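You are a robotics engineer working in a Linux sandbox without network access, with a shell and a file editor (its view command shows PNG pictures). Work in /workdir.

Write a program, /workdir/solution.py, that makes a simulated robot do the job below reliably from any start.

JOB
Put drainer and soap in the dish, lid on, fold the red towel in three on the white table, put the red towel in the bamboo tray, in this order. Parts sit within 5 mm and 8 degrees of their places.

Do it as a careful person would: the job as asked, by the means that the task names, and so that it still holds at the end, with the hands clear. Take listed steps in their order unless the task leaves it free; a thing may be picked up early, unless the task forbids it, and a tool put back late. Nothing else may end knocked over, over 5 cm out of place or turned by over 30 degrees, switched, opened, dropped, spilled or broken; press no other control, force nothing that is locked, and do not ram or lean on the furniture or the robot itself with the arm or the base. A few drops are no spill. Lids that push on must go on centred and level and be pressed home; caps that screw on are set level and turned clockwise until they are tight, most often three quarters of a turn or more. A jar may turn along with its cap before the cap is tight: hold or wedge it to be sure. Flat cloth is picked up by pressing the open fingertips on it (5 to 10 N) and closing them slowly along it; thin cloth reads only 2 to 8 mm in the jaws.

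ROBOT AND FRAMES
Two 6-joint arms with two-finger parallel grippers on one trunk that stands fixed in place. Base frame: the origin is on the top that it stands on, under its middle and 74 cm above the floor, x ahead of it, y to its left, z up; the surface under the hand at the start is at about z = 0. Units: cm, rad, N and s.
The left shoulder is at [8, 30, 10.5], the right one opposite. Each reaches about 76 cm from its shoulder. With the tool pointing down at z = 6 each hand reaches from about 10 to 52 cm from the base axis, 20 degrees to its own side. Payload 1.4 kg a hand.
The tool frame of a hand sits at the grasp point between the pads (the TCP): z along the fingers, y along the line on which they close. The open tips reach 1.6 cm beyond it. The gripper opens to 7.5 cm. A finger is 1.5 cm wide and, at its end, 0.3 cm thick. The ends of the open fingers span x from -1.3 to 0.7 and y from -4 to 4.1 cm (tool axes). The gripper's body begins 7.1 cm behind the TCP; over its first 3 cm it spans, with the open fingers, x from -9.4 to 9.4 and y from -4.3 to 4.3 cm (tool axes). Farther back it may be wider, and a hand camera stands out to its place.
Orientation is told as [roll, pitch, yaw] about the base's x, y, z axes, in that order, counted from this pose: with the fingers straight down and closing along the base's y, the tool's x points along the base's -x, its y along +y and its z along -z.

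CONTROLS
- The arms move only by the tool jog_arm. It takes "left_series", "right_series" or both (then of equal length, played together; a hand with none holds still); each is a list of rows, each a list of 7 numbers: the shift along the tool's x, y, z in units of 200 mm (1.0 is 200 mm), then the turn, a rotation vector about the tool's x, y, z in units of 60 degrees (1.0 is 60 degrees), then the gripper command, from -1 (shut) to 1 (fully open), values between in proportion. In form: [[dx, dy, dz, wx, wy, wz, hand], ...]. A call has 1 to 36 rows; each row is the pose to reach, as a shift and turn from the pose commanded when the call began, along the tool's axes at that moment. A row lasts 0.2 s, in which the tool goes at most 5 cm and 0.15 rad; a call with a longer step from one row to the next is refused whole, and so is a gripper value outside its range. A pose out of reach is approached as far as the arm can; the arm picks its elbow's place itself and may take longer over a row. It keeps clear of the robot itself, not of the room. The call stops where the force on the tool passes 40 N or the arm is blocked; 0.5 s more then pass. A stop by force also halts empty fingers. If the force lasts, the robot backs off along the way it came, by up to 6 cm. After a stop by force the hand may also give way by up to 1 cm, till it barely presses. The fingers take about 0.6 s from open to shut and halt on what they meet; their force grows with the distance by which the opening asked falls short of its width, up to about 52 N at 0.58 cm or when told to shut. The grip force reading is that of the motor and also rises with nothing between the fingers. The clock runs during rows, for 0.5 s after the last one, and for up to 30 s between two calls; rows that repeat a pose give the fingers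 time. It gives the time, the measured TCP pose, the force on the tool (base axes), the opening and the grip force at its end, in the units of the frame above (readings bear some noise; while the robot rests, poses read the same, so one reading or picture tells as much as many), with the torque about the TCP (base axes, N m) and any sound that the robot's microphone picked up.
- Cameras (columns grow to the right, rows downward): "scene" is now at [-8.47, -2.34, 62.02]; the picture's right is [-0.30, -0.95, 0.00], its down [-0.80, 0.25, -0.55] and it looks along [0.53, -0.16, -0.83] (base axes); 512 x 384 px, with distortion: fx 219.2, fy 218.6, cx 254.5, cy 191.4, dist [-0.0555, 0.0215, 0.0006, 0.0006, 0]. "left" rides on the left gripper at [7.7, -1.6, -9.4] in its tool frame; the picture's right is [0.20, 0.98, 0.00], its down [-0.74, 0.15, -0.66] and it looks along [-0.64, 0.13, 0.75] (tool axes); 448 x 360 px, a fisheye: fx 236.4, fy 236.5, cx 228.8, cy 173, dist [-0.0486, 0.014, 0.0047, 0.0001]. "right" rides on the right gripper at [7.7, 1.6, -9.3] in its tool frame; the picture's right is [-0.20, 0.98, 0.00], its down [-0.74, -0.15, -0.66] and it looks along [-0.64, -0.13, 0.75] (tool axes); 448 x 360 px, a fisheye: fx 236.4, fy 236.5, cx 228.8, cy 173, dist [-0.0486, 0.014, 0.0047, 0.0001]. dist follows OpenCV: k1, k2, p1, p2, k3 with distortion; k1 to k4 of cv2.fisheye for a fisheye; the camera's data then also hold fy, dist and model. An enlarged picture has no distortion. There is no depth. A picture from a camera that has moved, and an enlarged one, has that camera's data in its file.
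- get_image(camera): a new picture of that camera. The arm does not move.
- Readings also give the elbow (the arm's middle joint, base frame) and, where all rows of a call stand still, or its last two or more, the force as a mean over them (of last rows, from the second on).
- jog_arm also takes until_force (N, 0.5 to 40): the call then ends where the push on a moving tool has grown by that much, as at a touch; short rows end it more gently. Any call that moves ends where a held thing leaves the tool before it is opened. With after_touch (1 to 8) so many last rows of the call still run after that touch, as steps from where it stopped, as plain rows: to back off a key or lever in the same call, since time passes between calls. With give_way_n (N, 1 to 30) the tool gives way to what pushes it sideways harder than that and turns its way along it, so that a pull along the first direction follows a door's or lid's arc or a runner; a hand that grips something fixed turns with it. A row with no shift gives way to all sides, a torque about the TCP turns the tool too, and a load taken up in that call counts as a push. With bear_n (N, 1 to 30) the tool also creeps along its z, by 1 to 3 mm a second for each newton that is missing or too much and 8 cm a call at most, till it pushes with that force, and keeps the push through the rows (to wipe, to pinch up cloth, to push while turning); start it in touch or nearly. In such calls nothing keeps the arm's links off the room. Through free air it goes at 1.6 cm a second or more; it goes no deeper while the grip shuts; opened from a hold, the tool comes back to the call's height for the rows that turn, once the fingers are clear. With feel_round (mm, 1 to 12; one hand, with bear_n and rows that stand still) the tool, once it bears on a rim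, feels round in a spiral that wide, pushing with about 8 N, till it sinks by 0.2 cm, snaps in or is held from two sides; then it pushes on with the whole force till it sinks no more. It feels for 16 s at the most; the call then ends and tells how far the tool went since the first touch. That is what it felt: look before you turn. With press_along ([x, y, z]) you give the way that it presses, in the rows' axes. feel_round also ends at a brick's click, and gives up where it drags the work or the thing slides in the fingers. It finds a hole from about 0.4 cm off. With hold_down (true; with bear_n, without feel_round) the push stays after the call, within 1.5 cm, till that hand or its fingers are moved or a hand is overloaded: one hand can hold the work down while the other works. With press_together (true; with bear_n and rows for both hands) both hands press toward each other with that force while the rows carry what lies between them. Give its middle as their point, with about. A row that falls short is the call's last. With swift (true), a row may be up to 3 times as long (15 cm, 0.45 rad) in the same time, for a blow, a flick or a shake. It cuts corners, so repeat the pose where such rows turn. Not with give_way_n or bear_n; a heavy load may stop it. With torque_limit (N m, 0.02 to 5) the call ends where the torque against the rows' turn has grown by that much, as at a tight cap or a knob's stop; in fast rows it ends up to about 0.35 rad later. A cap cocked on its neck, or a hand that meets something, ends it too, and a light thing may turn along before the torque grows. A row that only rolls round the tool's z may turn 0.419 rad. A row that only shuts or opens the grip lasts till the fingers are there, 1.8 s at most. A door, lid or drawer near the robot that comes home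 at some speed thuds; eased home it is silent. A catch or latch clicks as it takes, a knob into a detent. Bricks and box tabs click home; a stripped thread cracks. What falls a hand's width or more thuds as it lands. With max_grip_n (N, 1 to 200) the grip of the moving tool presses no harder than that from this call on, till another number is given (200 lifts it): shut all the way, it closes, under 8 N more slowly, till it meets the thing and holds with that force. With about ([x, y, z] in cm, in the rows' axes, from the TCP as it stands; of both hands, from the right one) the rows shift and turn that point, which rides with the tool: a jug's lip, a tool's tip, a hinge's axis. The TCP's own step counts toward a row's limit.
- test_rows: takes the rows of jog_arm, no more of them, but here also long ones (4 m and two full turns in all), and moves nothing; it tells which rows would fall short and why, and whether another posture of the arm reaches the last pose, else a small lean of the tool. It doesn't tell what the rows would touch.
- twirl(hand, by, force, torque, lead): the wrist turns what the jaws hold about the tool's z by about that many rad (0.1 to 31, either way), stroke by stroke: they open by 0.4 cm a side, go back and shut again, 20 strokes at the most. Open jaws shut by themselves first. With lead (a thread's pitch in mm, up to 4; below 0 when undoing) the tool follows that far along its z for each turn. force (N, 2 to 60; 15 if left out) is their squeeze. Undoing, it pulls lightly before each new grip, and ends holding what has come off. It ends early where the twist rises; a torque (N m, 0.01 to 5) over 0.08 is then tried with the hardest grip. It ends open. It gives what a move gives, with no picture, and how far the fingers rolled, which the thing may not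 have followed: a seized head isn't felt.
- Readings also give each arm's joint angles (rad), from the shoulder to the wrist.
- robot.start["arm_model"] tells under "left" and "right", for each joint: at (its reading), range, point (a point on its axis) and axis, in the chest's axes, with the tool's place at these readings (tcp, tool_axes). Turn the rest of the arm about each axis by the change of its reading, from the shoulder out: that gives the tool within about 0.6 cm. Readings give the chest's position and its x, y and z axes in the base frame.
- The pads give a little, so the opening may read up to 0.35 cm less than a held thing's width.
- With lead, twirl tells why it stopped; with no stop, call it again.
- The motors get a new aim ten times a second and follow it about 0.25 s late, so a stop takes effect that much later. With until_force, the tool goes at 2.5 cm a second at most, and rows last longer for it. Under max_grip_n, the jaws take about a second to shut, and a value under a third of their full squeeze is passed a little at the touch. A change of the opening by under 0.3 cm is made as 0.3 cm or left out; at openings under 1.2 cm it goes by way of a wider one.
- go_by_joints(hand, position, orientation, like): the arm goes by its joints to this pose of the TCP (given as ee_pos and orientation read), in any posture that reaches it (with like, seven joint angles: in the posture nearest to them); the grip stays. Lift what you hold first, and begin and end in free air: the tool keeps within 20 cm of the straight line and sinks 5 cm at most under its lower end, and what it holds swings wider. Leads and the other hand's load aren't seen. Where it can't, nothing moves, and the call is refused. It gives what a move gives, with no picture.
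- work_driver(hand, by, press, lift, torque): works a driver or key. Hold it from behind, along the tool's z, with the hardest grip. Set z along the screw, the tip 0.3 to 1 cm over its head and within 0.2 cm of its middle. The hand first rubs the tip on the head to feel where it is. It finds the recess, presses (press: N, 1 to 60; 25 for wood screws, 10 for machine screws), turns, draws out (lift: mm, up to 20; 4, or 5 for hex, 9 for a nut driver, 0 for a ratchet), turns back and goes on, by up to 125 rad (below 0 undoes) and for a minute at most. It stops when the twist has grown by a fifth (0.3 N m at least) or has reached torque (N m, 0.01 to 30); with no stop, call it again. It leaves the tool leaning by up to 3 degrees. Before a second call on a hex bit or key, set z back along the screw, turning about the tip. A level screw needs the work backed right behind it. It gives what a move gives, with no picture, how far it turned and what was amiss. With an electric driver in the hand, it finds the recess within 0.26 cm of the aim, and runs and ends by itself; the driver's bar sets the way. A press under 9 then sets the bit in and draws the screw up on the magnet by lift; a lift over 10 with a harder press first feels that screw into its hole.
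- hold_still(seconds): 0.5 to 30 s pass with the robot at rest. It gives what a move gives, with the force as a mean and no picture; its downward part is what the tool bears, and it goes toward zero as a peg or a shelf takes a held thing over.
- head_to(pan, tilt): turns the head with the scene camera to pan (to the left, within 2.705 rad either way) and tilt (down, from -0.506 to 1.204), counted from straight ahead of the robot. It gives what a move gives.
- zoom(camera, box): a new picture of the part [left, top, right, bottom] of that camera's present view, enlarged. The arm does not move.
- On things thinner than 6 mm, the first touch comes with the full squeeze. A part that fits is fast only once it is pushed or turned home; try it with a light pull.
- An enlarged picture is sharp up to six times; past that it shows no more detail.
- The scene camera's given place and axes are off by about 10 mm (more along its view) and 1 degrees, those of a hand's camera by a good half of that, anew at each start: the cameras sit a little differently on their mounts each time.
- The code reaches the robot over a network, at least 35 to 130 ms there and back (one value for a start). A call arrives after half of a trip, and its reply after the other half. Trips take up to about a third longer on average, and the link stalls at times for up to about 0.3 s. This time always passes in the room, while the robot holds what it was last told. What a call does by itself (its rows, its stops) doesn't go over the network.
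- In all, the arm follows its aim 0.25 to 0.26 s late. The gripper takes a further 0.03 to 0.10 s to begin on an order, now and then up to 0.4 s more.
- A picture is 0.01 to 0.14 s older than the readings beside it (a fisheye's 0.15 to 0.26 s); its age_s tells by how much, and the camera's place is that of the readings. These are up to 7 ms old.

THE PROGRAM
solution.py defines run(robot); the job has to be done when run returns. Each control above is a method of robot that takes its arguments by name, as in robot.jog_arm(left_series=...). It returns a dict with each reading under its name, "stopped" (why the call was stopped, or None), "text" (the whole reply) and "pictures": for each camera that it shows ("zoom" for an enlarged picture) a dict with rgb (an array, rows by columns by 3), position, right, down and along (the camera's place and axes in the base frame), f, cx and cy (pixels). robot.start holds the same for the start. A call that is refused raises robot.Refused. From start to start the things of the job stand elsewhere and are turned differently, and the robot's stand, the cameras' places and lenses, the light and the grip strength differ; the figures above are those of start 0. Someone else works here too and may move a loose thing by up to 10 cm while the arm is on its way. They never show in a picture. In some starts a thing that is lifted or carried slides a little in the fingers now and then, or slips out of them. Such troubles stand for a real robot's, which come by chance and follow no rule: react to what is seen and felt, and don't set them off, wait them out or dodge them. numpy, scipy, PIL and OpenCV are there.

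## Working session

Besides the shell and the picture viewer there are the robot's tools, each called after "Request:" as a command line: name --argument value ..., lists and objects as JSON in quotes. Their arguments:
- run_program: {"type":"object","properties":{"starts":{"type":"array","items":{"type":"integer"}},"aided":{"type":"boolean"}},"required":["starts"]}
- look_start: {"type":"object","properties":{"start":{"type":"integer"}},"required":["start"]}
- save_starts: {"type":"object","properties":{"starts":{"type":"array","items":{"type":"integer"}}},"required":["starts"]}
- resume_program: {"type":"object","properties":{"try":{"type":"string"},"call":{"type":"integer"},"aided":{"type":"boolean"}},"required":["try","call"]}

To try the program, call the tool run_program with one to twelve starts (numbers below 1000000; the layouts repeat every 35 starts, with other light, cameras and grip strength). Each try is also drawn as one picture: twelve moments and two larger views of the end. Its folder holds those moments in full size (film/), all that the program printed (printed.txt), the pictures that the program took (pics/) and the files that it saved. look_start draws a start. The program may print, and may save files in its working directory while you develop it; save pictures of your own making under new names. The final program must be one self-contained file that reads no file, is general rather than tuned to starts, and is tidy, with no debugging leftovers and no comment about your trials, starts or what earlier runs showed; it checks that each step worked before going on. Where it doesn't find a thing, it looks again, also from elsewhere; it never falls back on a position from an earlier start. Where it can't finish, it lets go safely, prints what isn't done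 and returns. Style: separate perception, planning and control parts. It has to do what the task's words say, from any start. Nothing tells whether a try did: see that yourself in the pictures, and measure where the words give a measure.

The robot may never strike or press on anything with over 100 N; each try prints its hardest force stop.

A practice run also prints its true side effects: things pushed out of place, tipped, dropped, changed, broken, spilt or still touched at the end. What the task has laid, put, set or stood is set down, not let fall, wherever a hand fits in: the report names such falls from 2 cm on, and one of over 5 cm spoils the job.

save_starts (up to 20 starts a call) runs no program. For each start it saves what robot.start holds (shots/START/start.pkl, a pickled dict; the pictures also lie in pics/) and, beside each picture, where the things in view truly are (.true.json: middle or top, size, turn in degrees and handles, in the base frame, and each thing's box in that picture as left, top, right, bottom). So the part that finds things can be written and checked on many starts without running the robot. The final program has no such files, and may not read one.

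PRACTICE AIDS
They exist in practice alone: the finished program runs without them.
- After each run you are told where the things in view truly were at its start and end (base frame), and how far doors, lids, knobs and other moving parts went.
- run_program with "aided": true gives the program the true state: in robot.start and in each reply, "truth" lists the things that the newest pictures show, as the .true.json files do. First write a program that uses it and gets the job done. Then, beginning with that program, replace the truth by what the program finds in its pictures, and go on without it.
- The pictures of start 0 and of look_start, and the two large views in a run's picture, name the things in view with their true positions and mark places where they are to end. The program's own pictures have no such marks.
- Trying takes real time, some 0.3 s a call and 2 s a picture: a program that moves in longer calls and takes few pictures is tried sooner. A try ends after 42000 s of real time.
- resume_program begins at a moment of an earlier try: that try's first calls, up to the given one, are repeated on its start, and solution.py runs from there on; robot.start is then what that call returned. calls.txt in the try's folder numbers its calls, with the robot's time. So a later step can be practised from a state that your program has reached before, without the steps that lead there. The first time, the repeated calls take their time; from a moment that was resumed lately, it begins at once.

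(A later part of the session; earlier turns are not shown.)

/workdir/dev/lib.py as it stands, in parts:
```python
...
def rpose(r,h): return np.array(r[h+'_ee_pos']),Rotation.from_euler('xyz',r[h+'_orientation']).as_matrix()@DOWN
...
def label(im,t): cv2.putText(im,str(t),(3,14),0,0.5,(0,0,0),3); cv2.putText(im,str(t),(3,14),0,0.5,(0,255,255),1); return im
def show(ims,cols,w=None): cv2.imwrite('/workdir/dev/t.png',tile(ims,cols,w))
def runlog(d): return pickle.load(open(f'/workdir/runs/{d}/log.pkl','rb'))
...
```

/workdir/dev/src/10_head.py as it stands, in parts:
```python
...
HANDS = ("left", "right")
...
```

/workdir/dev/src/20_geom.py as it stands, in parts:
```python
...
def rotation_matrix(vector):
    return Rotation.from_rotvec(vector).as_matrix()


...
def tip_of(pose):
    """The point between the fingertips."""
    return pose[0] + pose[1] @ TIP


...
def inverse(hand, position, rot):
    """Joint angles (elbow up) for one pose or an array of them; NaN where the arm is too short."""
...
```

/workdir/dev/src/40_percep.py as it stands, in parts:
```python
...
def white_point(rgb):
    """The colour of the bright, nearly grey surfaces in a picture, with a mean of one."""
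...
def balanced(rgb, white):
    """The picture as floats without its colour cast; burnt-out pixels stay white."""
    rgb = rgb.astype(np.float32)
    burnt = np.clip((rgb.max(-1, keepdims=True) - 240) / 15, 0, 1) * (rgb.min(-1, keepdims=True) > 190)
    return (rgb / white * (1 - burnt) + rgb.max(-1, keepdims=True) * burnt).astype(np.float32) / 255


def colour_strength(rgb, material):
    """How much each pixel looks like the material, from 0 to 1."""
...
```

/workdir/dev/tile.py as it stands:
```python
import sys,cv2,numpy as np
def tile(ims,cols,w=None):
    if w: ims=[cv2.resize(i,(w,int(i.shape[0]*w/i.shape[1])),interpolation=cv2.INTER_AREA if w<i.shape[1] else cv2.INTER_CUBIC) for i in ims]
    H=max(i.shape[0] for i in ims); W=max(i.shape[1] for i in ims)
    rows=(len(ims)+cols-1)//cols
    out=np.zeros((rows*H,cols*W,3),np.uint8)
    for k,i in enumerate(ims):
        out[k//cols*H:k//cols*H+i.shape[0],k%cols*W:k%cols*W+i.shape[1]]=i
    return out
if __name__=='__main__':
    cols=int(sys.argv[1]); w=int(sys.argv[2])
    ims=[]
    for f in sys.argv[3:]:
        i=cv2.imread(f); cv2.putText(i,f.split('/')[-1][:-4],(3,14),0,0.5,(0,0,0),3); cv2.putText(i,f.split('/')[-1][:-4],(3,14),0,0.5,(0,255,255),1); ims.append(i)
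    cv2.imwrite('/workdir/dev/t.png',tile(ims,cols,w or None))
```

```bash
cd /workdir && cat runs/018_start1/out.txt; echo; head -42 runs/018_start0/out.txt; ls runs/018_start0 | head -40
```

```text
6 4s/17 table [45.04,21.34,0.0] 32.00 [1.34,0.45,-1.61,-0.0,-0.0,-0.01]
8 4s/23 found tray 0.65 [78.07,41.99,-0.0]
10 4s/25 found dish 1.00 [29.54,-15.73,-0.0]
11 4s/26 found lid 1.00 [14.69,13.31,0.0]
12 4s/27 found soap 1.00 [47.11,-7.71,0.0]
13 4s/28 found drainer 0.95 [28.57,4.75,-0.0]
13 4s/28 plan drainer right 0.00 5.20 True
15 12s/42 fit drainer 1.00 1.00 [-0.75,1.38,0.25] [1.95,-0.42,0.48]
17 13s/45 fit drainer 1.00 1.00 [-0.02,0.04,-0.06] [0.53,-0.04,-0.4]
18 14s/47 at grip [0.06,-0.22,0.01]
19 16s/53 width 5.13 25.20
20 17s/55 width 5.13 24.80
21 17s/56 fit drainer 0.97 0.68 [0.07,0.07,0.23] [1.14,-0.15,0.01]
22 23s/76 width 5.12 24.50
23 23s/78 fit drainer 0.98 0.50 [0.05,0.3,-0.42] [-0.77,-0.2,-1.41]
23 23s/78 fit dish 1.00 0.57 [0.12,0.72,-0.03] [0.47,-0.8,-0.52]
23 23s/78 relative [-0.05,0.54,2.37] [-0.63,-3.5,179.77] true [-0.24,0.66,2.05,1.00]
25 24s/82 fit drainer 0.97 0.70 [0.17,-0.28,-0.41] [-0.02,-3.74,1.53]
25 24s/82 fit dish 1.00 0.57 [-0.17,0.1,-0.1] [0.14,0.2,0.38]
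25 24s/82 relative [-0.43,0.25,2.63] [-5.06,1.89,-178.88] true [-0.38,0.18,2.65,1.00]
27 25s/86 fit drainer 1.00 0.45 [-0.1,0.05,-0.04] [0.21,0.05,-0.35]
27 25s/86 fit dish 1.00 0.68 [-0.05,-0.01,-0.24] [0.76,0.57,-0.09]
27 25s/86 relative [0.0,0.14,1.73] [4.81,-2.66,179.68] true [0.06,0.13,1.45,0.00]
29 26s/90 fit drainer 1.00 0.45 [0.08,0.02,0.12] [0.18,-0.06,0.18]
29 26s/90 fit dish 1.00 0.67 [0.11,-0.17,0.18] [0.2,0.08,-0.08]
29 26s/90 relative [0.05,-0.01,1.56] [-3.58,2.87,-179.62] true [0.00,0.00,1.45,1.00]
31 27s/93 fit drainer 1.00 0.40 [-0.07,-0.04,0.01] [0.46,0.17,0.3]
31 27s/93 fit dish 1.00 0.67 [0.03,0.01,-0.05] [0.14,-0.23,-0.01]
31 27s/93 relative [-0.08,0.18,1.03] [-2.55,2.35,-179.93] true [-0.07,0.19,0.85,0.00] [-0.70,0.00,2.70]
37 32s/109 found dish 1.00 [29.54,-15.73,-0.0]
38 32s/110 found lid 1.00 [14.7,13.31,0.0]
39 32s/111 found soap 1.00 [47.1,-7.7,0.0]
40 32s/112 found drainer 0.73 [29.66,-15.86,0.4]
40 32s/112 seat error drainer 0.18 0.01 [-0.16,0.15,0.65,0.00]
40 32s/112 plan soap right 0.15 4.00 True
42 36s/120 fit soap 1.00 1.00 [0.14,0.97,0.47] [2.05,-0.66,0.84]
44 37s/123 fit soap 1.00 1.00 [-0.09,-0.01,-0.13] [0.42,-0.04,-0.35]
45 38s/125 at grip [0.02,-0.3,-0.25]
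46 40s/132 width 3.94 25.70
47 41s/137 width 3.94 25.50
48 41s/138 fit soap 1.00 0.61 [0.22,0.09,0.33] [0.75,-1.08,0.74]
49 44s/149 width 3.94 25.00
50 44s/150 fit soap 1.00 0.61 [0.03,0.01,-0.08] [-1.01,-1.3,-0.3]
50 44s/150 fit dish 1.00 0.70 [0.19,0.73,0.09] [1.47,-1.89,-0.42]
50 44s/150 relative [0.03,0.51,2.82] [0.93,4.31,-179.11] true [-0.17,0.47,2.65,1.00]
52 45s/154 fit soap 1.00 0.61 [0.06,-0.07,-0.08] [-0.47,-0.73,0.21]
52 45s/154 fit dish 1.00 0.70 [-0.07,0.23,-0.02] [0.58,-0.33,0.64]
52 45s/154 relative [-0.12,0.22,3.06] [0.34,-5.24,179.7] true [-0.16,0.15,2.95,-1.00]
54 46s/158 fit soap 1.00 0.60 [0.03,0.05,0.01] [-0.05,-0.23,0.4]
54 46s/158 fit dish 1.00 0.74 [-0.05,0.01,-0.05] [-0.05,0.52,-0.05]
54 46s/158 relative [-0.11,0.11,2.31] [-1.81,3.76,-179.7] true [-0.13,0.06,2.15,-1.00]
56 47s/162 fit soap 1.00 0.62 [-0.03,-0.02,-0.04] [0.08,-0.15,0.01]
56 47s/162 fit dish 1.00 0.74 [-0.03,-0.04,0.06] [0.03,-0.18,-0.01]
56 47s/162 relative [-0.01,0.11,2.18] [1.58,-3.81,179.63] true [-0.03,0.09,2.05,-1.00]
58 48s/167 fit soap 1.00 0.61 [0.06,-0.02,0.01] [0.05,0.11,-0.08]
58 48s/167 fit dish 1.00 0.74 [0.04,-0.08,-0.09] [-0.15,0.38,-0.17]
58 48s/167 relative [-0.04,0.08,2.13] [-2.03,3.28,-179.9] true [-0.13,0.06,2.05,-1.00] [0.20,0.60,6.60]
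64 53s/183 found dish 1.00 [29.54,-15.73,-0.0]
65 53s/184 found lid 1.00 [14.7,13.31,0.0]
66 53s/185 found soap 0.99 [29.67,-15.85,1.7]
66 53s/185 seat error soap 0.18 0.61 [-0.03,0.09,1.95,-1.00]
66 53s/185 plan lid right 0.00 2.00 True
68 58s/195 fit lid 0.95 0.59 [-0.79,1.68,0.66] [1.9,1.72,-1.9]
70 59s/199 fit lid 0.95 0.42 [-0.25,0.09,-0.06] [1.07,-0.04,0.67]
71 60s/201 at grip [0.13,-0.09,-0.21]
72 62s/206 width 2.13 23.90
73 63s/210 width 2.13 24.50
74 63s/211 fit lid 0.89 0.47 [0.02,0.07,0.39] [0.68,-0.63,0.5]
75 67s/224 width 2.13 24.50
76 67s/225 fit lid 1.00 0.40 [-0.08,-0.08,-0.01] [-0.25,0.54,0.03]
76 67s/225 fit dish 1.00 0.21 [0.08,1.12,0.02] [-0.0,0.03,-0.4]
76 67s/225 relative [-0.22,1.04,4.08] [1.0,-0.89,0.22] true [-0.33,0.62,4.25,0.00]
78 68s/230 fit lid 0.97 0.41 [0.01,0.03,-0.0] [-0.19,0.34,0.17]
78 68s/230 fit dish 1.00 0.48 [-0.16,0.19,-0.31] [-0.2,-0.27,0.81]
78 68s/230 relative [-0.26,0.07,4.57] [1.36,-1.64,-0.53] true [-0.27,-0.42,4.45,0.00]
80 70s/236 fit lid 1.00 0.34 [-0.05,-0.02,0.06] [-0.41,-0.21,-0.31]
80 70s/236 fit dish 1.00 0.45 [-0.03,-0.09,-0.33] [-0.57,-0.76,-0.2]
80 70s/236 relative [0.01,-0.11,1.92] [1.64,-2.35,-0.12] true [-0.05,-0.44,1.45,0.00]
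82 70s/240 fit lid 0.97 0.39 [0.03,-0.0,-0.06] [-0.12,0.08,0.11]
82 70s/240 fit dish 1.00 0.48 [0.06,-0.02,-0.1] [-0.59,-0.61,-0.06]
82 70s/240 relative [-0.02,-0.07,1.75] [1.15,-2.84,0.12] true [-0.05,-0.44,1.15,0.00]
84 72s/246 fit lid 0.94 0.36 [0.07,-0.03,0.12] [0.2,-0.7,-0.28]
84 72s/246 fit dish 1.00 0.48 [0.05,0.02,0.05] [-0.33,-0.48,0.0]
84 72s/246 relative [0.02,0.04,1.15] [0.17,-2.39,-0.19] true [0.01,-0.32,0.65,0.00] [3.90,1.10,10.10]
90 77s/265 found dish 1.00 [29.3,-15.52,-0.0]
91 77s/266 found lid 1.00 [29.14,-15.2,0.4]
91 77s/266 seat error lid 0.36 0.69 [0.16,-0.16,0.55,0.00]

6 4s/14 table [31.55,7.34,0.0] 76.00 [-0.2,-0.29,-1.2,0.01,0.01,0.01]
8 4s/19 found tray 0.97 [47.15,46.77,0.0]
10 4s/21 found dish 0.98 [36.39,-34.93,0.0]
11 4s/22 found lid 1.00 [18.64,-16.91,0.0]
12 4s/22 found soap 0.89 [35.32,-11.24,-0.0]
13 4s/23 found drainer 0.62 [46.3,-19.41,-0.0]
13 4s/24 plan drainer right 0.00 5.20 True
15 10s/30 fit drainer 0.78 1.00 [-0.23,-0.28,-0.35] [-0.38,5.12,2.77]
17 12s/32 fit drainer 0.76 1.00 [0.13,-0.03,0.28] [-0.45,0.49,0.2]
18 12s/34 at grip [0.14,-0.03,0.04]
19 14s/38 width 5.13 25.00
20 15s/41 width 5.13 24.20
21 15s/42 fit drainer 0.68 0.69 [-0.16,0.1,-0.02] [-1.0,-0.38,0.88]
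22 18s/51 width 5.13 24.30
23 18s/52 fit drainer 0.91 0.69 [0.12,-0.0,-0.04] [-0.34,-0.42,-0.99]
23 18s/52 fit dish 1.00 0.60 [-0.06,0.22,-0.19] [-0.72,-0.37,2.73]
23 18s/52 relative [0.01,0.06,2.92] [-0.0,-1.82,175.86] true [-0.19,0.11,3.05,-3.00]
25 20s/56 fit drainer 0.92 0.68 [0.01,0.01,0.05] [0.0,0.25,0.0]
25 20s/56 fit dish 1.00 0.65 [-0.06,0.04,-0.04] [-0.65,-0.21,0.04]
25 20s/56 relative [-0.01,0.05,2.96] [0.55,3.75,-179.94] true [-0.11,0.17,3.05,1.00]
27 21s/60 fit drainer 0.97 0.68 [-0.09,-0.12,0.18] [-1.83,0.44,0.09]
27 21s/60 fit dish 1.00 0.64 [0.06,0.04,-0.03] [-0.03,0.22,-0.53]
27 21s/60 relative [-0.27,0.26,1.9] [-2.43,2.8,-179.23] true [-0.22,0.34,1.75,1.00]
29 22s/63 fit drainer 0.98 0.68 [0.04,-0.01,0.02] [0.02,0.24,0.16]
29 22s/63 fit dish 1.00 0.64 [0.14,0.03,0.06] [-0.3,-0.06,-0.11]
29 22s/63 relative [-0.31,0.36,1.55] [-2.7,4.38,-179.65] true [-0.22,0.34,1.45,0.00]
31 23s/67 fit drainer 1.00 0.57 [-0.03,0.0,0.03] [-0.36,0.46,-0.27]
31 23s/67 fit dish 1.00 0.66 [-0.07,-0.01,-0.02] [-0.07,0.14,0.09]
31 23s/67 relative [-0.07,0.03,0.96] [2.71,-3.35,179.52] true [-0.05,0.08,0.85,0.00] [-1.20,-1.20,2.30]
39 33s/101 found dish 0.40 None
40 33s/102 found lid 1.00 [18.63,-16.9,0.0]
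41 33s/103 found soap 0.90 [35.32,-11.24,-0.0]
44 33s/106 found drainer 0.40 None
49 39s/120 found dish 0.40 None
51 39s/122 found drainer 0.40 None
56 45s/140 found dish 0.40 None
57 45s/141 found drainer 0.40 None
66 53s/167 found dish 0.40 None
67 53s/168 found drainer 0.40 None
74 55s/179 found dish 0.40 None
75 55s/180 found drainer 0.40 None
82 63s/204 found dish 0.40 None
015_drainer.jpg
017_drainer.jpg
021_drainer.jpg
023_dish.jpg
023_drainer.jpg
025_dish.jpg
025_drainer.jpg
027_dish.jpg
027_drainer.jpg
029_dish.jpg
029_drainer.jpg
031_dish.jpg
031_drainer.jpg
calls.txt
film
film.png
log.pkl
out.txt
pics
printed.txt
solution.py
```

```bash
cd /workdir && cat > /tmp/a.py <<'EOF'
exec(open('/workdir/dev/lib.py').read())
ims=[]
for s in (0,1,2,3,4,5):
    st,log=runlog(f'018_start{s}')
    k=next(i for i,e in enumerate(log) if e[2].get('max_grip_n')==200)
    for e in log[k-2:k+3]:
        r=e[3]
        if 'right_width' in r: print(s,e[0],e[1],r['right_width'],r['right_gripper_force'],tip_of(rpose(r,'right')),np.round(r['right_orientation'],2),r['stopped'])
    for e in (log[k-1],log[k+2]):
        if e[1]=='get_image': ims.append(label(np.ascontiguousarray(e[3]['pictures']['right']['rgb'][...,::-1]),f'{s} {e[0]}'))
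show(ims,4,448)
EOF
python3 /tmp/a.py; grep -h "relative" runs/018_start[2345]/out.txt | head -60
```

```text
0 30 jog_arm 5.13 24.3 [ 36.44 -34.37   0.97] [0.04 0.02 1.04] None
0 32 jog_arm 5.52 0.1 [ 36.48 -34.38   0.97] [0.04 0.02 1.04] None
0 33 jog_arm 5.52 0.0 [ 36.06 -34.29   3.51] [0.06 0.04 1.04] None
1 30 jog_arm 5.12 24.3 [ 29.5  -15.26   1.76] [-0.01  0.06 -0.36] None
1 32 jog_arm 7.48 0.0 [ 29.36 -15.34   1.61] [-0.02  0.06 -0.36] None
1 33 jog_arm 7.5 0.0 [ 29.13 -15.4    4.78] [-0.03  0.08 -0.36] None
2 29 jog_arm 5.13 21.7 [ 20.71 -21.42   0.76] [-0.    0.02  1.66] None
2 31 jog_arm 5.41 0.1 [ 20.72 -21.39   0.76] [-0.    0.02  1.66] None
2 32 jog_arm 5.41 0.2 [ 20.47 -21.57   4.05] [0.   0.03 1.66] None
3 29 jog_arm 5.12 27.0 [ 30.16 -19.34   1.68] [-0.03  0.08 -0.11] None
3 31 jog_arm 7.5 0.0 [ 29.98 -19.62   1.72] [-0.04  0.09 -0.11] None
3 32 jog_arm 7.5 0.0 [ 30.13 -19.57   4.52] [-0.04  0.11 -0.11] None
4 30 jog_arm 5.15 20.8 [ 34.19 -27.54   0.69] [-0.03 -0.    1.25] None
4 32 jog_arm 5.46 0.1 [ 34.18 -27.51   0.68] [-0.03 -0.    1.25] None
4 33 jog_arm 5.46 0.0 [ 33.73 -27.61   3.3 ] [0.   0.02 1.25] None
5 30 jog_arm 5.13 24.3 [ 21.33 -16.5    0.86] [-0.04  0.04 -0.43] None
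5 32 jog_arm 5.42 0.0 [ 21.29 -16.54   0.82] [-0.04  0.04 -0.43] None
5 33 jog_arm 5.42 0.1 [ 21.15 -16.67   4.18] [-0.05  0.05 -0.44] None
22 22s/62 relative [0.38,0.03,2.89] [0.99,-0.51,-0.36] true [-0.30,0.02,2.95,-1.00]
24 23s/66 relative [-0.07,-0.26,3.0] [1.93,-1.79,-0.92] true [0.11,0.19,3.05,-1.00]
26 24s/70 relative [-0.22,0.21,1.63] [2.45,-0.95,-0.49] true [0.09,-0.20,1.45,-1.00]
28 25s/74 relative [-0.24,0.22,1.55] [3.28,-0.37,-0.32] true [0.09,-0.20,1.35,0.00]
30 26s/78 relative [-0.0,0.07,0.89] [2.66,0.79,0.15] true [-0.11,-0.09,0.65,0.00] [2.60,1.50,4.20]
22 19s/60 relative [-0.07,-0.58,2.37] [0.89,-3.79,1.29] true [0.06,0.41,2.45,1.00]
24 20s/64 relative [0.1,-0.26,3.04] [0.4,-3.05,-0.35] true [-0.20,-0.02,2.95,0.00]
26 21s/69 relative [-0.17,0.07,1.74] [-0.41,-2.9,0.08] true [0.01,-0.10,1.55,0.00]
28 22s/73 relative [-0.27,0.04,1.55] [-1.08,-2.29,0.18] true [0.11,-0.09,1.35,0.00]
30 23s/77 relative [-0.25,-0.04,1.13] [-1.42,-1.25,0.07] true [0.10,0.01,0.95,0.00] [-1.40,-0.30,2.00]
49 42s/137 relative [0.32,-0.08,3.02] [-1.59,0.05,0.42] true [-0.30,-0.03,3.15,0.00]
51 43s/141 relative [-0.02,-0.16,3.12] [-2.34,-0.05,-0.52] true [0.09,0.11,3.25,-1.00]
53 44s/146 relative [-0.21,-0.15,2.24] [-2.24,0.98,-0.22] true [0.19,0.12,2.25,0.00]
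55 45s/149 relative [-0.28,-0.22,1.98] [-2.59,1.61,-0.19] true [0.20,0.02,2.05,0.00]
57 46s/155 relative [0.05,0.09,1.96] [-1.81,1.16,0.22] true [-0.08,-0.21,1.95,0.00] [-0.20,2.10,6.20]
75 63s/209 relative [-0.11,-0.93,4.18] [-0.57,1.25,0.61] true [0.05,0.51,4.45,0.00]
77 64s/213 relative [-0.21,-0.07,4.37] [-0.73,1.59,0.08] true [0.25,-0.48,4.55,0.00]
79 66s/218 relative [-0.18,0.2,1.79] [-1.21,2.37,-0.25] true [0.06,-0.60,1.85,0.00]
81 67s/222 relative [0.04,-0.19,1.64] [-1.57,2.27,-0.38] true [-0.19,-0.12,1.85,0.00]
83 68s/227 relative [0.2,-0.16,0.3] [-1.66,0.48,-0.54] true [-0.19,-0.12,0.55,0.00] [1.60,-1.20,4.80]
23 19s/62 relative [-0.36,-0.28,3.4] [3.12,-0.86,-2.55] true [-0.25,-0.19,3.15,-3.00]
25 20s/66 relative [0.1,0.05,3.03] [4.09,-0.55,0.07] true [0.25,0.19,2.65,0.00]
27 22s/71 relative [0.19,0.08,1.67] [2.93,0.05,0.45] true [0.28,0.10,1.35,0.00]
29 22s/75 relative [0.16,0.06,1.64] [2.57,0.01,0.25] true [0.28,0.10,1.35,0.00]
31 24s/79 relative [-0.06,-0.05,1.11] [2.12,0.23,-0.09] true [0.09,0.03,0.85,0.00] [0.50,1.10,3.30]
23 20s/68 relative [-0.25,-0.03,3.14] [-2.82,-3.1,-177.74] true [-0.22,0.02,3.15,2.00]
25 21s/72 relative [0.03,-0.12,3.19] [-4.15,-3.82,-179.61] true [0.00,0.00,3.05,0.00]
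27 22s/77 relative [0.19,0.05,1.45] [1.76,2.78,179.47] true [0.19,0.07,1.45,0.00]
29 23s/80 relative [0.11,-0.01,1.51] [-1.93,-2.04,-179.61] true [0.00,0.00,1.45,0.00]
31 24s/85 relative [0.1,0.16,1.45] [1.31,-0.52,-179.23] true [-0.04,0.09,0.75,0.00] [-0.50,-0.10,1.60]
```

View /workdir/dev/t.png

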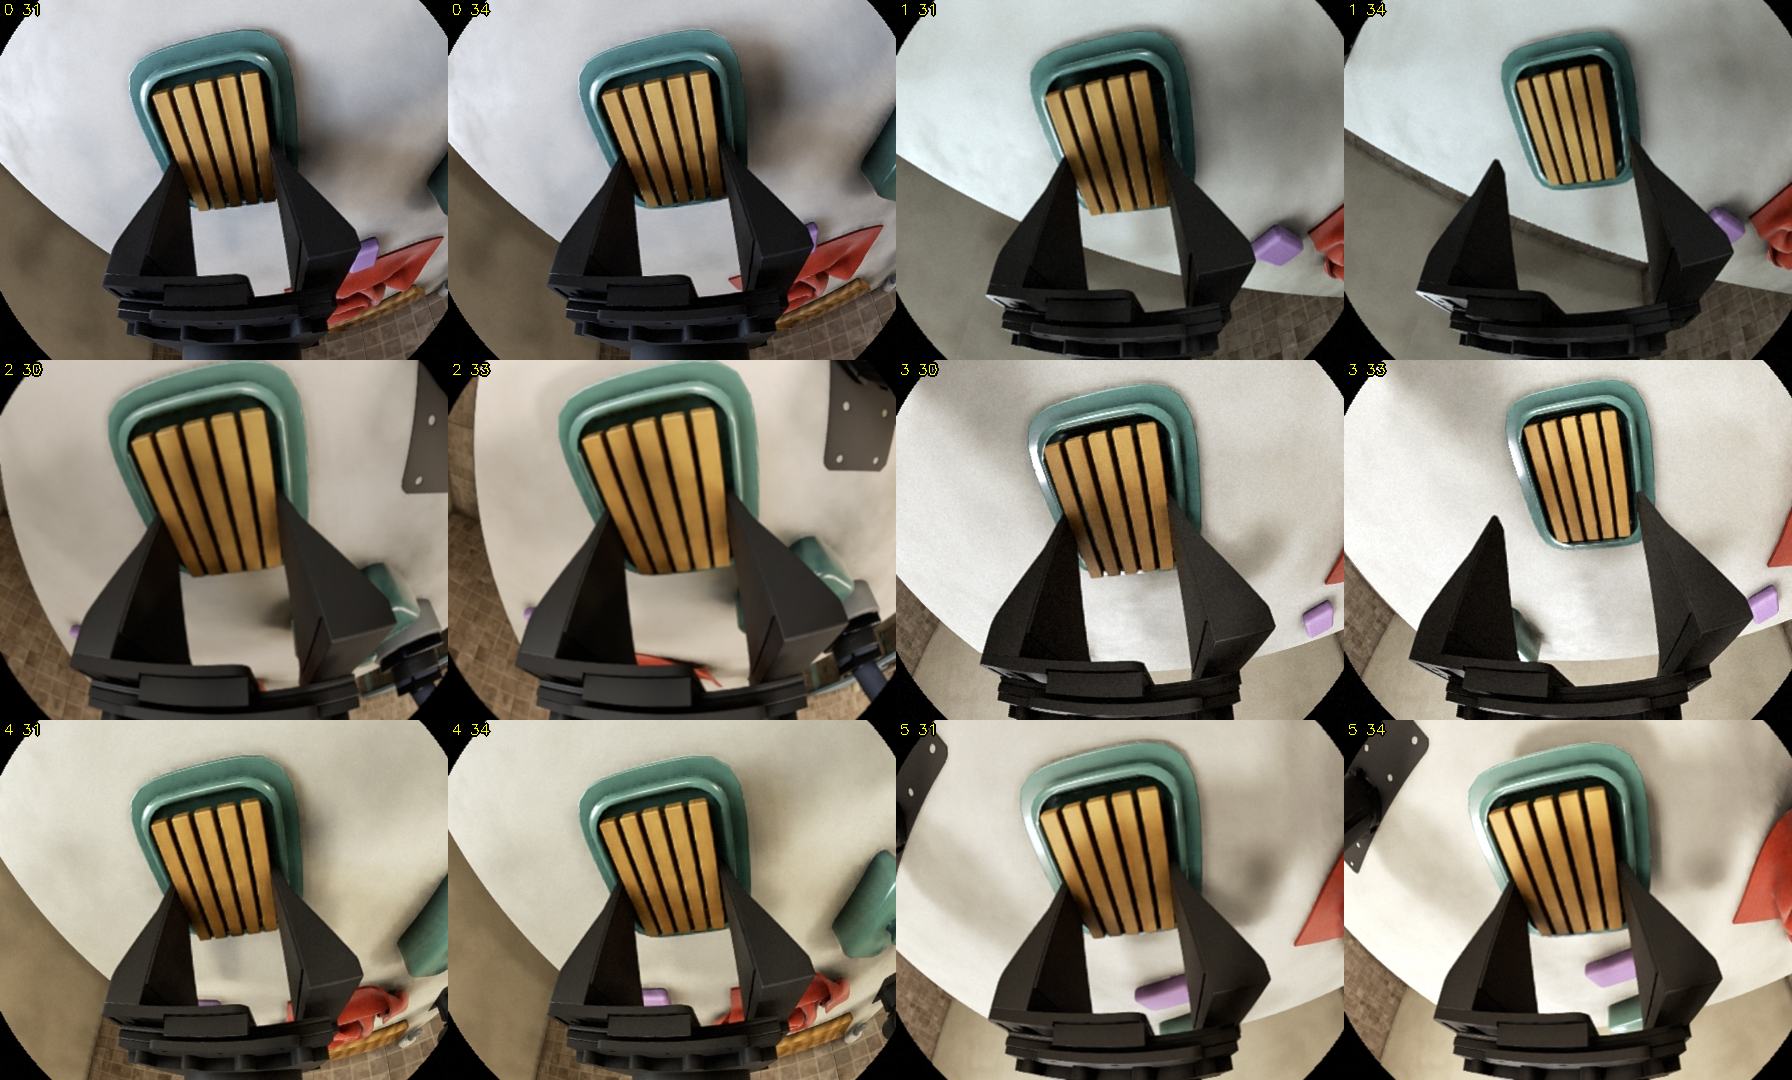

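```bash
cd /workdir && python3 dev/tile.py 3 620 runs/018_start1/{068_lid,076_lid,076_dish,084_lid,084_dish}.jpg runs/018_start3/{067_lid,075_lid,083_lid,083_dish}.jpg; grep -A30 "plan lid" runs/018_start3/out.txt
```

```text
65 51s/172 plan lid right 0.07 2.00 True
67 54s/180 fit lid 0.92 0.76 [0.23,0.08,-0.21] [1.58,-0.47,-0.33]
69 56s/183 fit lid 0.94 0.55 [0.06,-0.14,-0.2] [-0.69,-0.55,0.21]
70 57s/185 at grip [0.08,0.09,0.0]
71 59s/192 width 2.13 21.00
72 60s/195 width 2.13 21.00
73 60s/196 fit lid 1.00 0.54 [0.03,-0.02,0.28] [-0.1,0.02,0.07]
74 63s/208 width 2.12 20.80
75 63s/209 fit lid 0.96 0.54 [-0.04,0.0,-0.02] [-0.62,0.16,-0.13]
75 63s/209 fit dish 1.00 0.27 [-0.13,0.83,0.04] [-0.07,0.01,-0.28]
75 63s/209 relative [-0.11,-0.93,4.18] [-0.57,1.25,0.61] true [0.05,0.51,4.45,0.00]
77 64s/213 fit lid 0.98 0.54 [-0.01,-0.03,-0.01] [-0.07,-0.09,0.16]
77 64s/213 fit dish 1.00 0.24 [-0.1,0.11,-0.05] [-0.01,-0.05,0.34]
77 64s/213 relative [-0.21,-0.07,4.37] [-0.73,1.59,0.08] true [0.25,-0.48,4.55,0.00]
79 66s/218 fit lid 1.00 0.49 [-0.03,-0.0,-0.0] [-0.34,0.31,-0.16]
79 66s/218 fit dish 1.00 0.25 [0.14,-0.3,-0.15] [0.01,-0.12,-0.0]
79 66s/218 relative [-0.18,0.2,1.79] [-1.21,2.37,-0.25] true [0.06,-0.60,1.85,0.00]
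81 67s/222 fit lid 1.00 0.52 [0.07,-0.03,-0.0] [-0.3,0.09,0.0]
81 67s/222 fit dish 1.00 0.28 [0.05,-0.05,0.21] [0.08,0.16,0.36]
81 67s/222 relative [0.04,-0.19,1.64] [-1.57,2.27,-0.38] true [-0.19,-0.12,1.85,0.00]
83 68s/227 fit lid 0.97 0.34 [0.12,0.06,-0.05] [-0.26,-1.43,-0.7]
83 68s/227 fit dish 1.00 0.31 [-0.09,0.18,-0.09] [0.07,-0.06,-0.17]
83 68s/227 relative [0.2,-0.16,0.3] [-1.66,0.48,-0.54] true [-0.19,-0.12,0.55,0.00] [1.60,-1.20,4.80]
89 73s/243 found dish 0.83 [30.34,-19.17,-0.0]
90 73s/244 found lid 1.00 [30.54,-18.79,0.4]
90 73s/244 seat error lid 0.43 1.94 [-0.17,-0.22,0.55,0.00]
```

View /workdir/dev/t.png

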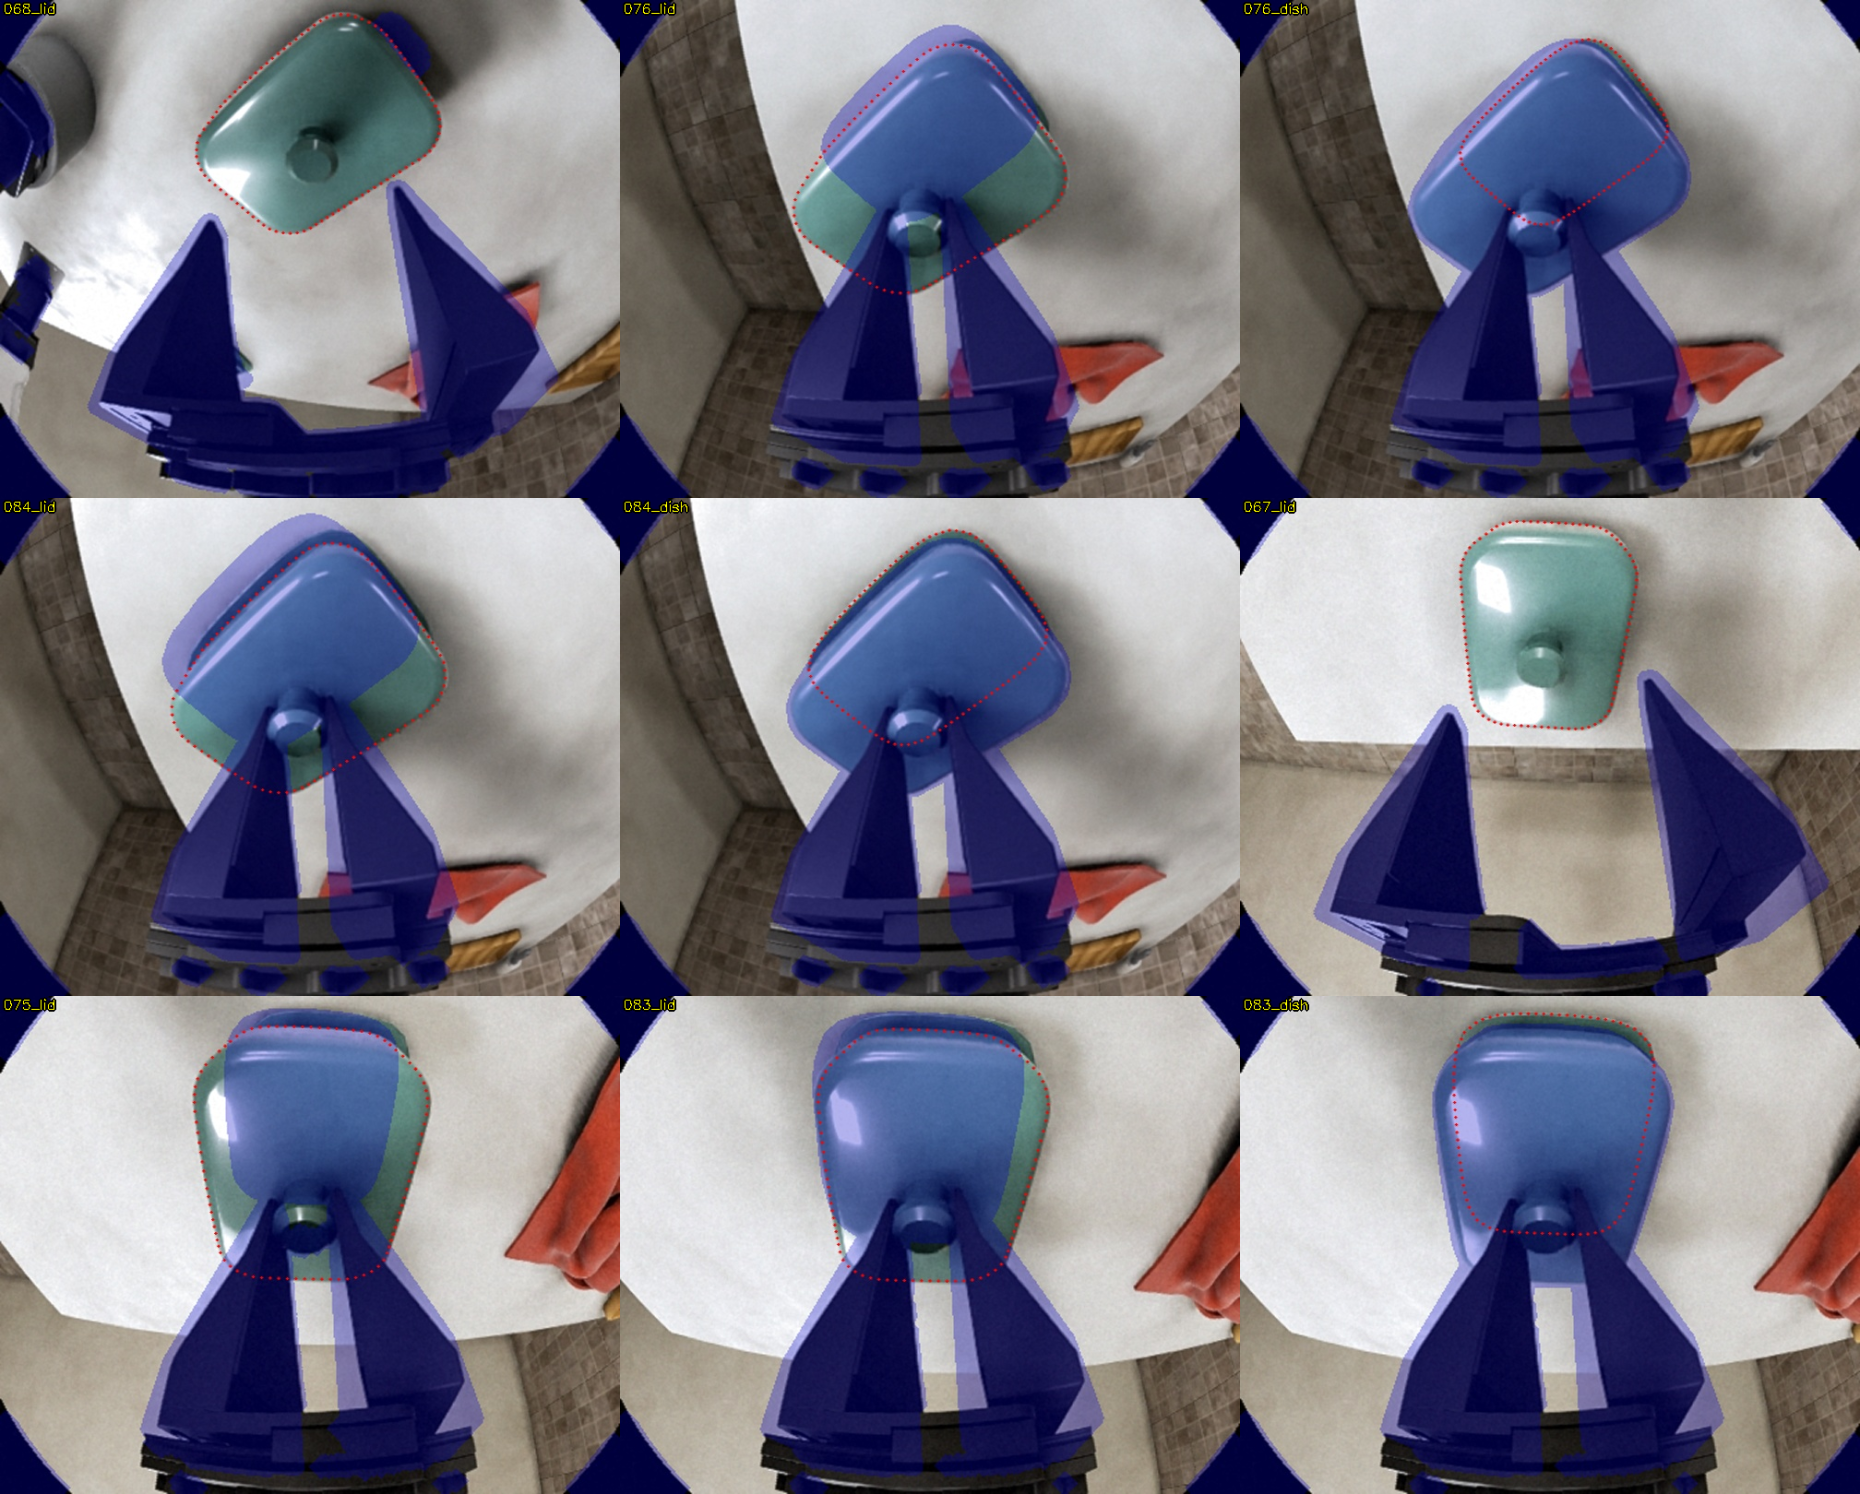

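```bash
cd /workdir && cat > /tmp/a.py <<'EOF'
exec(open('/workdir/dev/lib.py').read())
import matplotlib
EOF
python3 /tmp/a.py 2>&1 | tail -1
cat > dev/t14.py <<'EOF'
exec(open('/workdir/dev/lib.py').read())
def commands(d):
    st,log=runlog(d); aim={h:rpose(st,h) for h in HANDS}; last=st; out=[]
    for n,name,kw,r in log:
        if name=='jog_arm':
            for h in HANDS:
                rows=kw.get(h+'_series')
                if not rows: continue
                row=np.array(rows[-1]); p,R=aim[h]; aim[h]=(p+R@row[:3]*20,R@rotation_matrix(row[3:6]*np.pi/3))
                q=np.delete(r[h+'_joint angles'],2); q0=np.delete(last[h+'_joint angles'],2)
                out.append((n,h,len(rows),inverse(h,*aim[h]),q0,q,r))
            if r['stopped']: break
        if 'left_joint angles' in r: last=r
    return out
if __name__=='__main__':
  for s in range(6):
    C=commands(f'018_start{s}'); print('start',s)
    for n,h,k,c,q0,q,r in C[2:22 if s in (1,3) else 12]:
        if s in (0,1): print(n,h,k,'want',np.round((c-q0)*1000).astype(int),'moved',np.round((q-q0)*1000).astype(int),'lag',np.round((c-q)*1000).astype(int))
    L=np.array([c-q for n,h,k,c,q0,q,r in C if h=='right']); M=np.array([q-q0 for n,h,k,c,q0,q,r in C if h=='right'])
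    print(' up',[round(1000*np.median(L[(M[:,j]>0.002)&(M[:,j]<0.15),j]),1) for j in range(6)],' down',[round(1000*np.median(L[(M[:,j]<-0.002)&(M[:,j]>-0.15),j]),1) for j in range(6)])
EOF
python3 dev/t14.py 2>&1 | sed 's/np.float64//g'
```

```text
ModuleNotFoundError: No module named 'matplotlib'
start 0
14 right 11 want [ 175 1373 -353  306  -19  559] moved [ 171 1358 -342  301  -21  556] lag [  4  15 -11   5   2   3]
16 right 2 want [  -1  147 -122   88   -9  -56] moved [  -1  128 -103   72   -3  -53] lag [  0  19 -19  16  -6  -3]
18 right 1 want [  6  44 -22 -18   3   4] moved [  1  35 -21  -5   3   4] lag [  5   9  -1 -13   0   0]
19 right 1 want [  5   9  -1 -13   0   0] moved [ 0  0  2 -9  0  0] lag [ 5  9 -3 -4  0  0]
20 right 2 want [   1   11 -135  132   -3   -1] moved [   2   12 -120  119   -2    1] lag [ -1  -1 -15  13  -1  -2]
22 right 12 want [ -227  -642   974  -412     6 -1531] moved [ -221  -630   970  -403     2 -1518] lag [ -6 -12   4  -9   4 -13]
24 right 1 want [ 11 -23  19   5   4 -72] moved [  5  -6  10   3   0 -68] lag [  6 -17   9   2   4  -4]
26 right 3 want [  2  28  43 -59   0   4] moved [  2  13  37 -45   0   2] lag [  0  15   6 -14   0   2]
28 right 1 want [  7  29 -24 -13   0  20] moved [ 1 17 -7  1  0 12] lag [  6  12 -17 -14   0   8]
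30 right 2 want [  4  21  20 -46  -2  14] moved [  0   7  14 -36   0   7] lag [  4  14   6 -10  -2   7]
 up [(0.0), (-6.0), (-6.5), (-56.0), (-3.2), (-2.5)]  down [(14.0), (-1.0), (-8.0), (-38.0), (18.8), (9.0)]
start 1
14 right 17 want [1086 1302 -228  256    2 -990] moved [1084 1291 -221  246   -3 -980] lag [  2  11  -7  10   5 -10]
16 right 2 want [ 34  30  55 -92  -6  14] moved [ 30  21  43 -76  -2   8] lag [  4   9  12 -16  -4   6]
18 right 1 want [ -7 -11  63 -77  -7  12] moved [ -6  -1  55 -61   0  11] lag [ -1 -10   8 -16  -7   1]
19 right 1 want [ -1 -10   8 -16  -7   1] moved [  0  -2  10 -14   0   2] lag [-1 -8 -2 -2 -7 -1]
20 right 2 want [   2  -31 -100  120    0   -4] moved [  4 -11 -86 106   0  -2] lag [ -2 -20 -14  14   0  -2]
22 right 27 want [-692 -498  714 -182  -13 1732] moved [-688 -485  711 -176   -5 1724] lag [ -4 -13   3  -6  -8   8]
24 right 1 want [ 20  18 -44  37  -1  16] moved [ 14   9 -33  28   1  11] lag [  6   9 -11   9  -2   5]
26 right 2 want [  5  26  35 -42 -21  27] moved [  2  16  29 -35 -10  21] lag [  3  10   6  -7 -11   6]
28 right 1 want [-15  24 -21  16 -22 -20] moved [ -5  17 -14  10  -9 -13] lag [-10   7  -7   6 -13  -7]
30 right 2 want [-16  23  24 -33 -13  -7] moved [-13   9  14 -22  -5   0] lag [ -3  14  10 -11  -8  -7]
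32 right 1 want [ -3  14  10 -11  -8  -7] moved [ 0  7  0  3  0 -1] lag [ -3   7  10 -14  -8  -6]
33 right 3 want [  -3  -42 -104  148   -8   -6] moved [  0 -32 -90 136   0   0] lag [ -3 -10 -14  12  -8  -6]
35 right 12 want [-422 -836 -427 -150   35 -784] moved [-427 -834 -407 -141   24 -781] lag [  5  -2 -20  -9  11  -3]
41 right 12 want [ 503 1499 -604  266    9  -14] moved [ 494 1478 -578  244    6   -8] lag [  9  21 -26  22   3  -6]
43 right 2 want [ 21  20  64 -83 -26 -16] moved [ 15   9  72 -80 -18  -7] lag [ 6 11 -8 -3 -8 -9]
45 right 1 want [ -5 -26  69 -73 -13   5] moved [ -5  -3  52 -52  -3   0] lag [  0 -23  17 -21 -10   5]
46 right 1 want [  0 -23  17 -21 -10   5] moved [  0  -9  21 -20  -4   3] lag [  0 -14  -4  -1  -6   2]
47 right 2 want [   2    8 -142  142    1    3] moved [   4   -4 -131  128    2    0] lag [ -2  12 -11  14  -1   3]
49 right 12 want [ -11 -772 1153 -278  126  864] moved [  -7 -757 1149 -276  117  855] lag [ -4 -15   4  -2   9   9]
51 right 1 want [ 11  11 -30  21  -5  27] moved [  8   3 -18  10  -2  23] lag [  3   8 -12  11  -3   4]
 up [(3.9), (8.7), (6.2), (11.4), (1.6), (5.5)]  down [(-1.7), (-14.0), (-12.4), (-8.2), (-7.8), (-5.0)]
start 2
 up [(6.6), (-4.0), (-8.0), (-51.0), (-16.2), (-5.0)]  down [(2.4), (-1.0), (-9.0), (-40.0), (25.8), (7.0)]
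start 3
 up [(3.8), (14.5), (6.0), (10.4), (-3.8), (4.8)]  down [(-3.0), (-15.4), (-16.4), (-10.9), (-5.1), (-5.2)]
start 4
 up [(-1.0), (-5.0), (-1.5), (-42.0), (-1.2), (0.0)]  down [(0.7), (-7.0), (-11.0), (-40.0), (6.8), (0.0)]
start 5
 up [(-2.5), (-2.0), (-6.0), (-40.0), (-5.2), (-3.0)]  down [(-3.9), (3.0), (-15.0), (-39.0), (8.8), (2.0)]
```

```bash
cd /workdir && cat > /tmp/a.py <<'EOF'
exec(open('/workdir/dev/lib.py').read())
ims=[]
for s,ns in ((0,(13,15)),(1,(8,40)),(2,(8,12)),(4,(8,13))):
    st,log=runlog(f'018_start{s}')
    for n in ns:
        e=log[n-1]; cam=e[2]['camera']; w=[x for x in log[:n] if x[1]=='get_image' and x[2]['camera']==cam][-1]
        white=white_point(w[3]['pictures'][cam]['rgb']); p=list(e[3]['pictures'].values())[0]
        rgb=balanced(p['rgb'],white); im=(np.clip(rgb,0,1)*255).astype(np.uint8)[...,::-1]
        m=(colour_strength(rgb,'wood')*255).astype(np.uint8)
        ims+= [label(np.ascontiguousarray(im),f'{s} {n}'),np.dstack([m]*3)]
show(ims,4,420)
EOF
python3 /tmp/a.py; grep -h found runs/018_start[2345]/out.txt | awk '$1<15'
```

```text
8 4s/21 found tray 0.78 [56.0,55.45,0.0]
9 4s/22 found dish 1.00 [20.54,-21.32,0.0]
10 4s/23 found lid 1.00 [10.04,-7.67,0.0]
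11 4s/24 found soap 0.70 [42.97,-1.51,0.0]
12 4s/25 found drainer 0.95 [21.91,5.62,-0.0]
8 4s/23 found tray 0.95 [37.35,33.84,0.0]
9 4s/24 found dish 1.00 [30.5,-19.7,0.0]
10 4s/25 found lid 0.98 [48.55,-35.75,-0.0]
11 4s/26 found soap 1.00 [50.72,-0.85,0.0]
12 4s/27 found drainer 0.93 [43.65,-15.94,-0.0]
8 4s/25 found tray 0.88 [35.98,45.96,0.0]
10 4s/27 found dish 1.00 [34.23,-27.76,-0.0]
11 4s/28 found lid 1.00 [17.67,-12.45,-0.0]
12 4s/29 found soap 1.00 [48.09,-9.59,0.0]
13 4s/30 found drainer 0.68 [32.79,-40.48,-0.0]
8 4s/25 found tray 0.77 [40.39,37.87,0.0]
10 4s/27 found dish 1.00 [21.21,-16.51,0.0]
11 4s/28 found lid 0.98 [50.63,-22.33,-0.0]
12 4s/29 found soap 0.91 [36.64,-21.13,0.0]
13 4s/30 found drainer 0.75 [42.02,-44.69,0.0]
```

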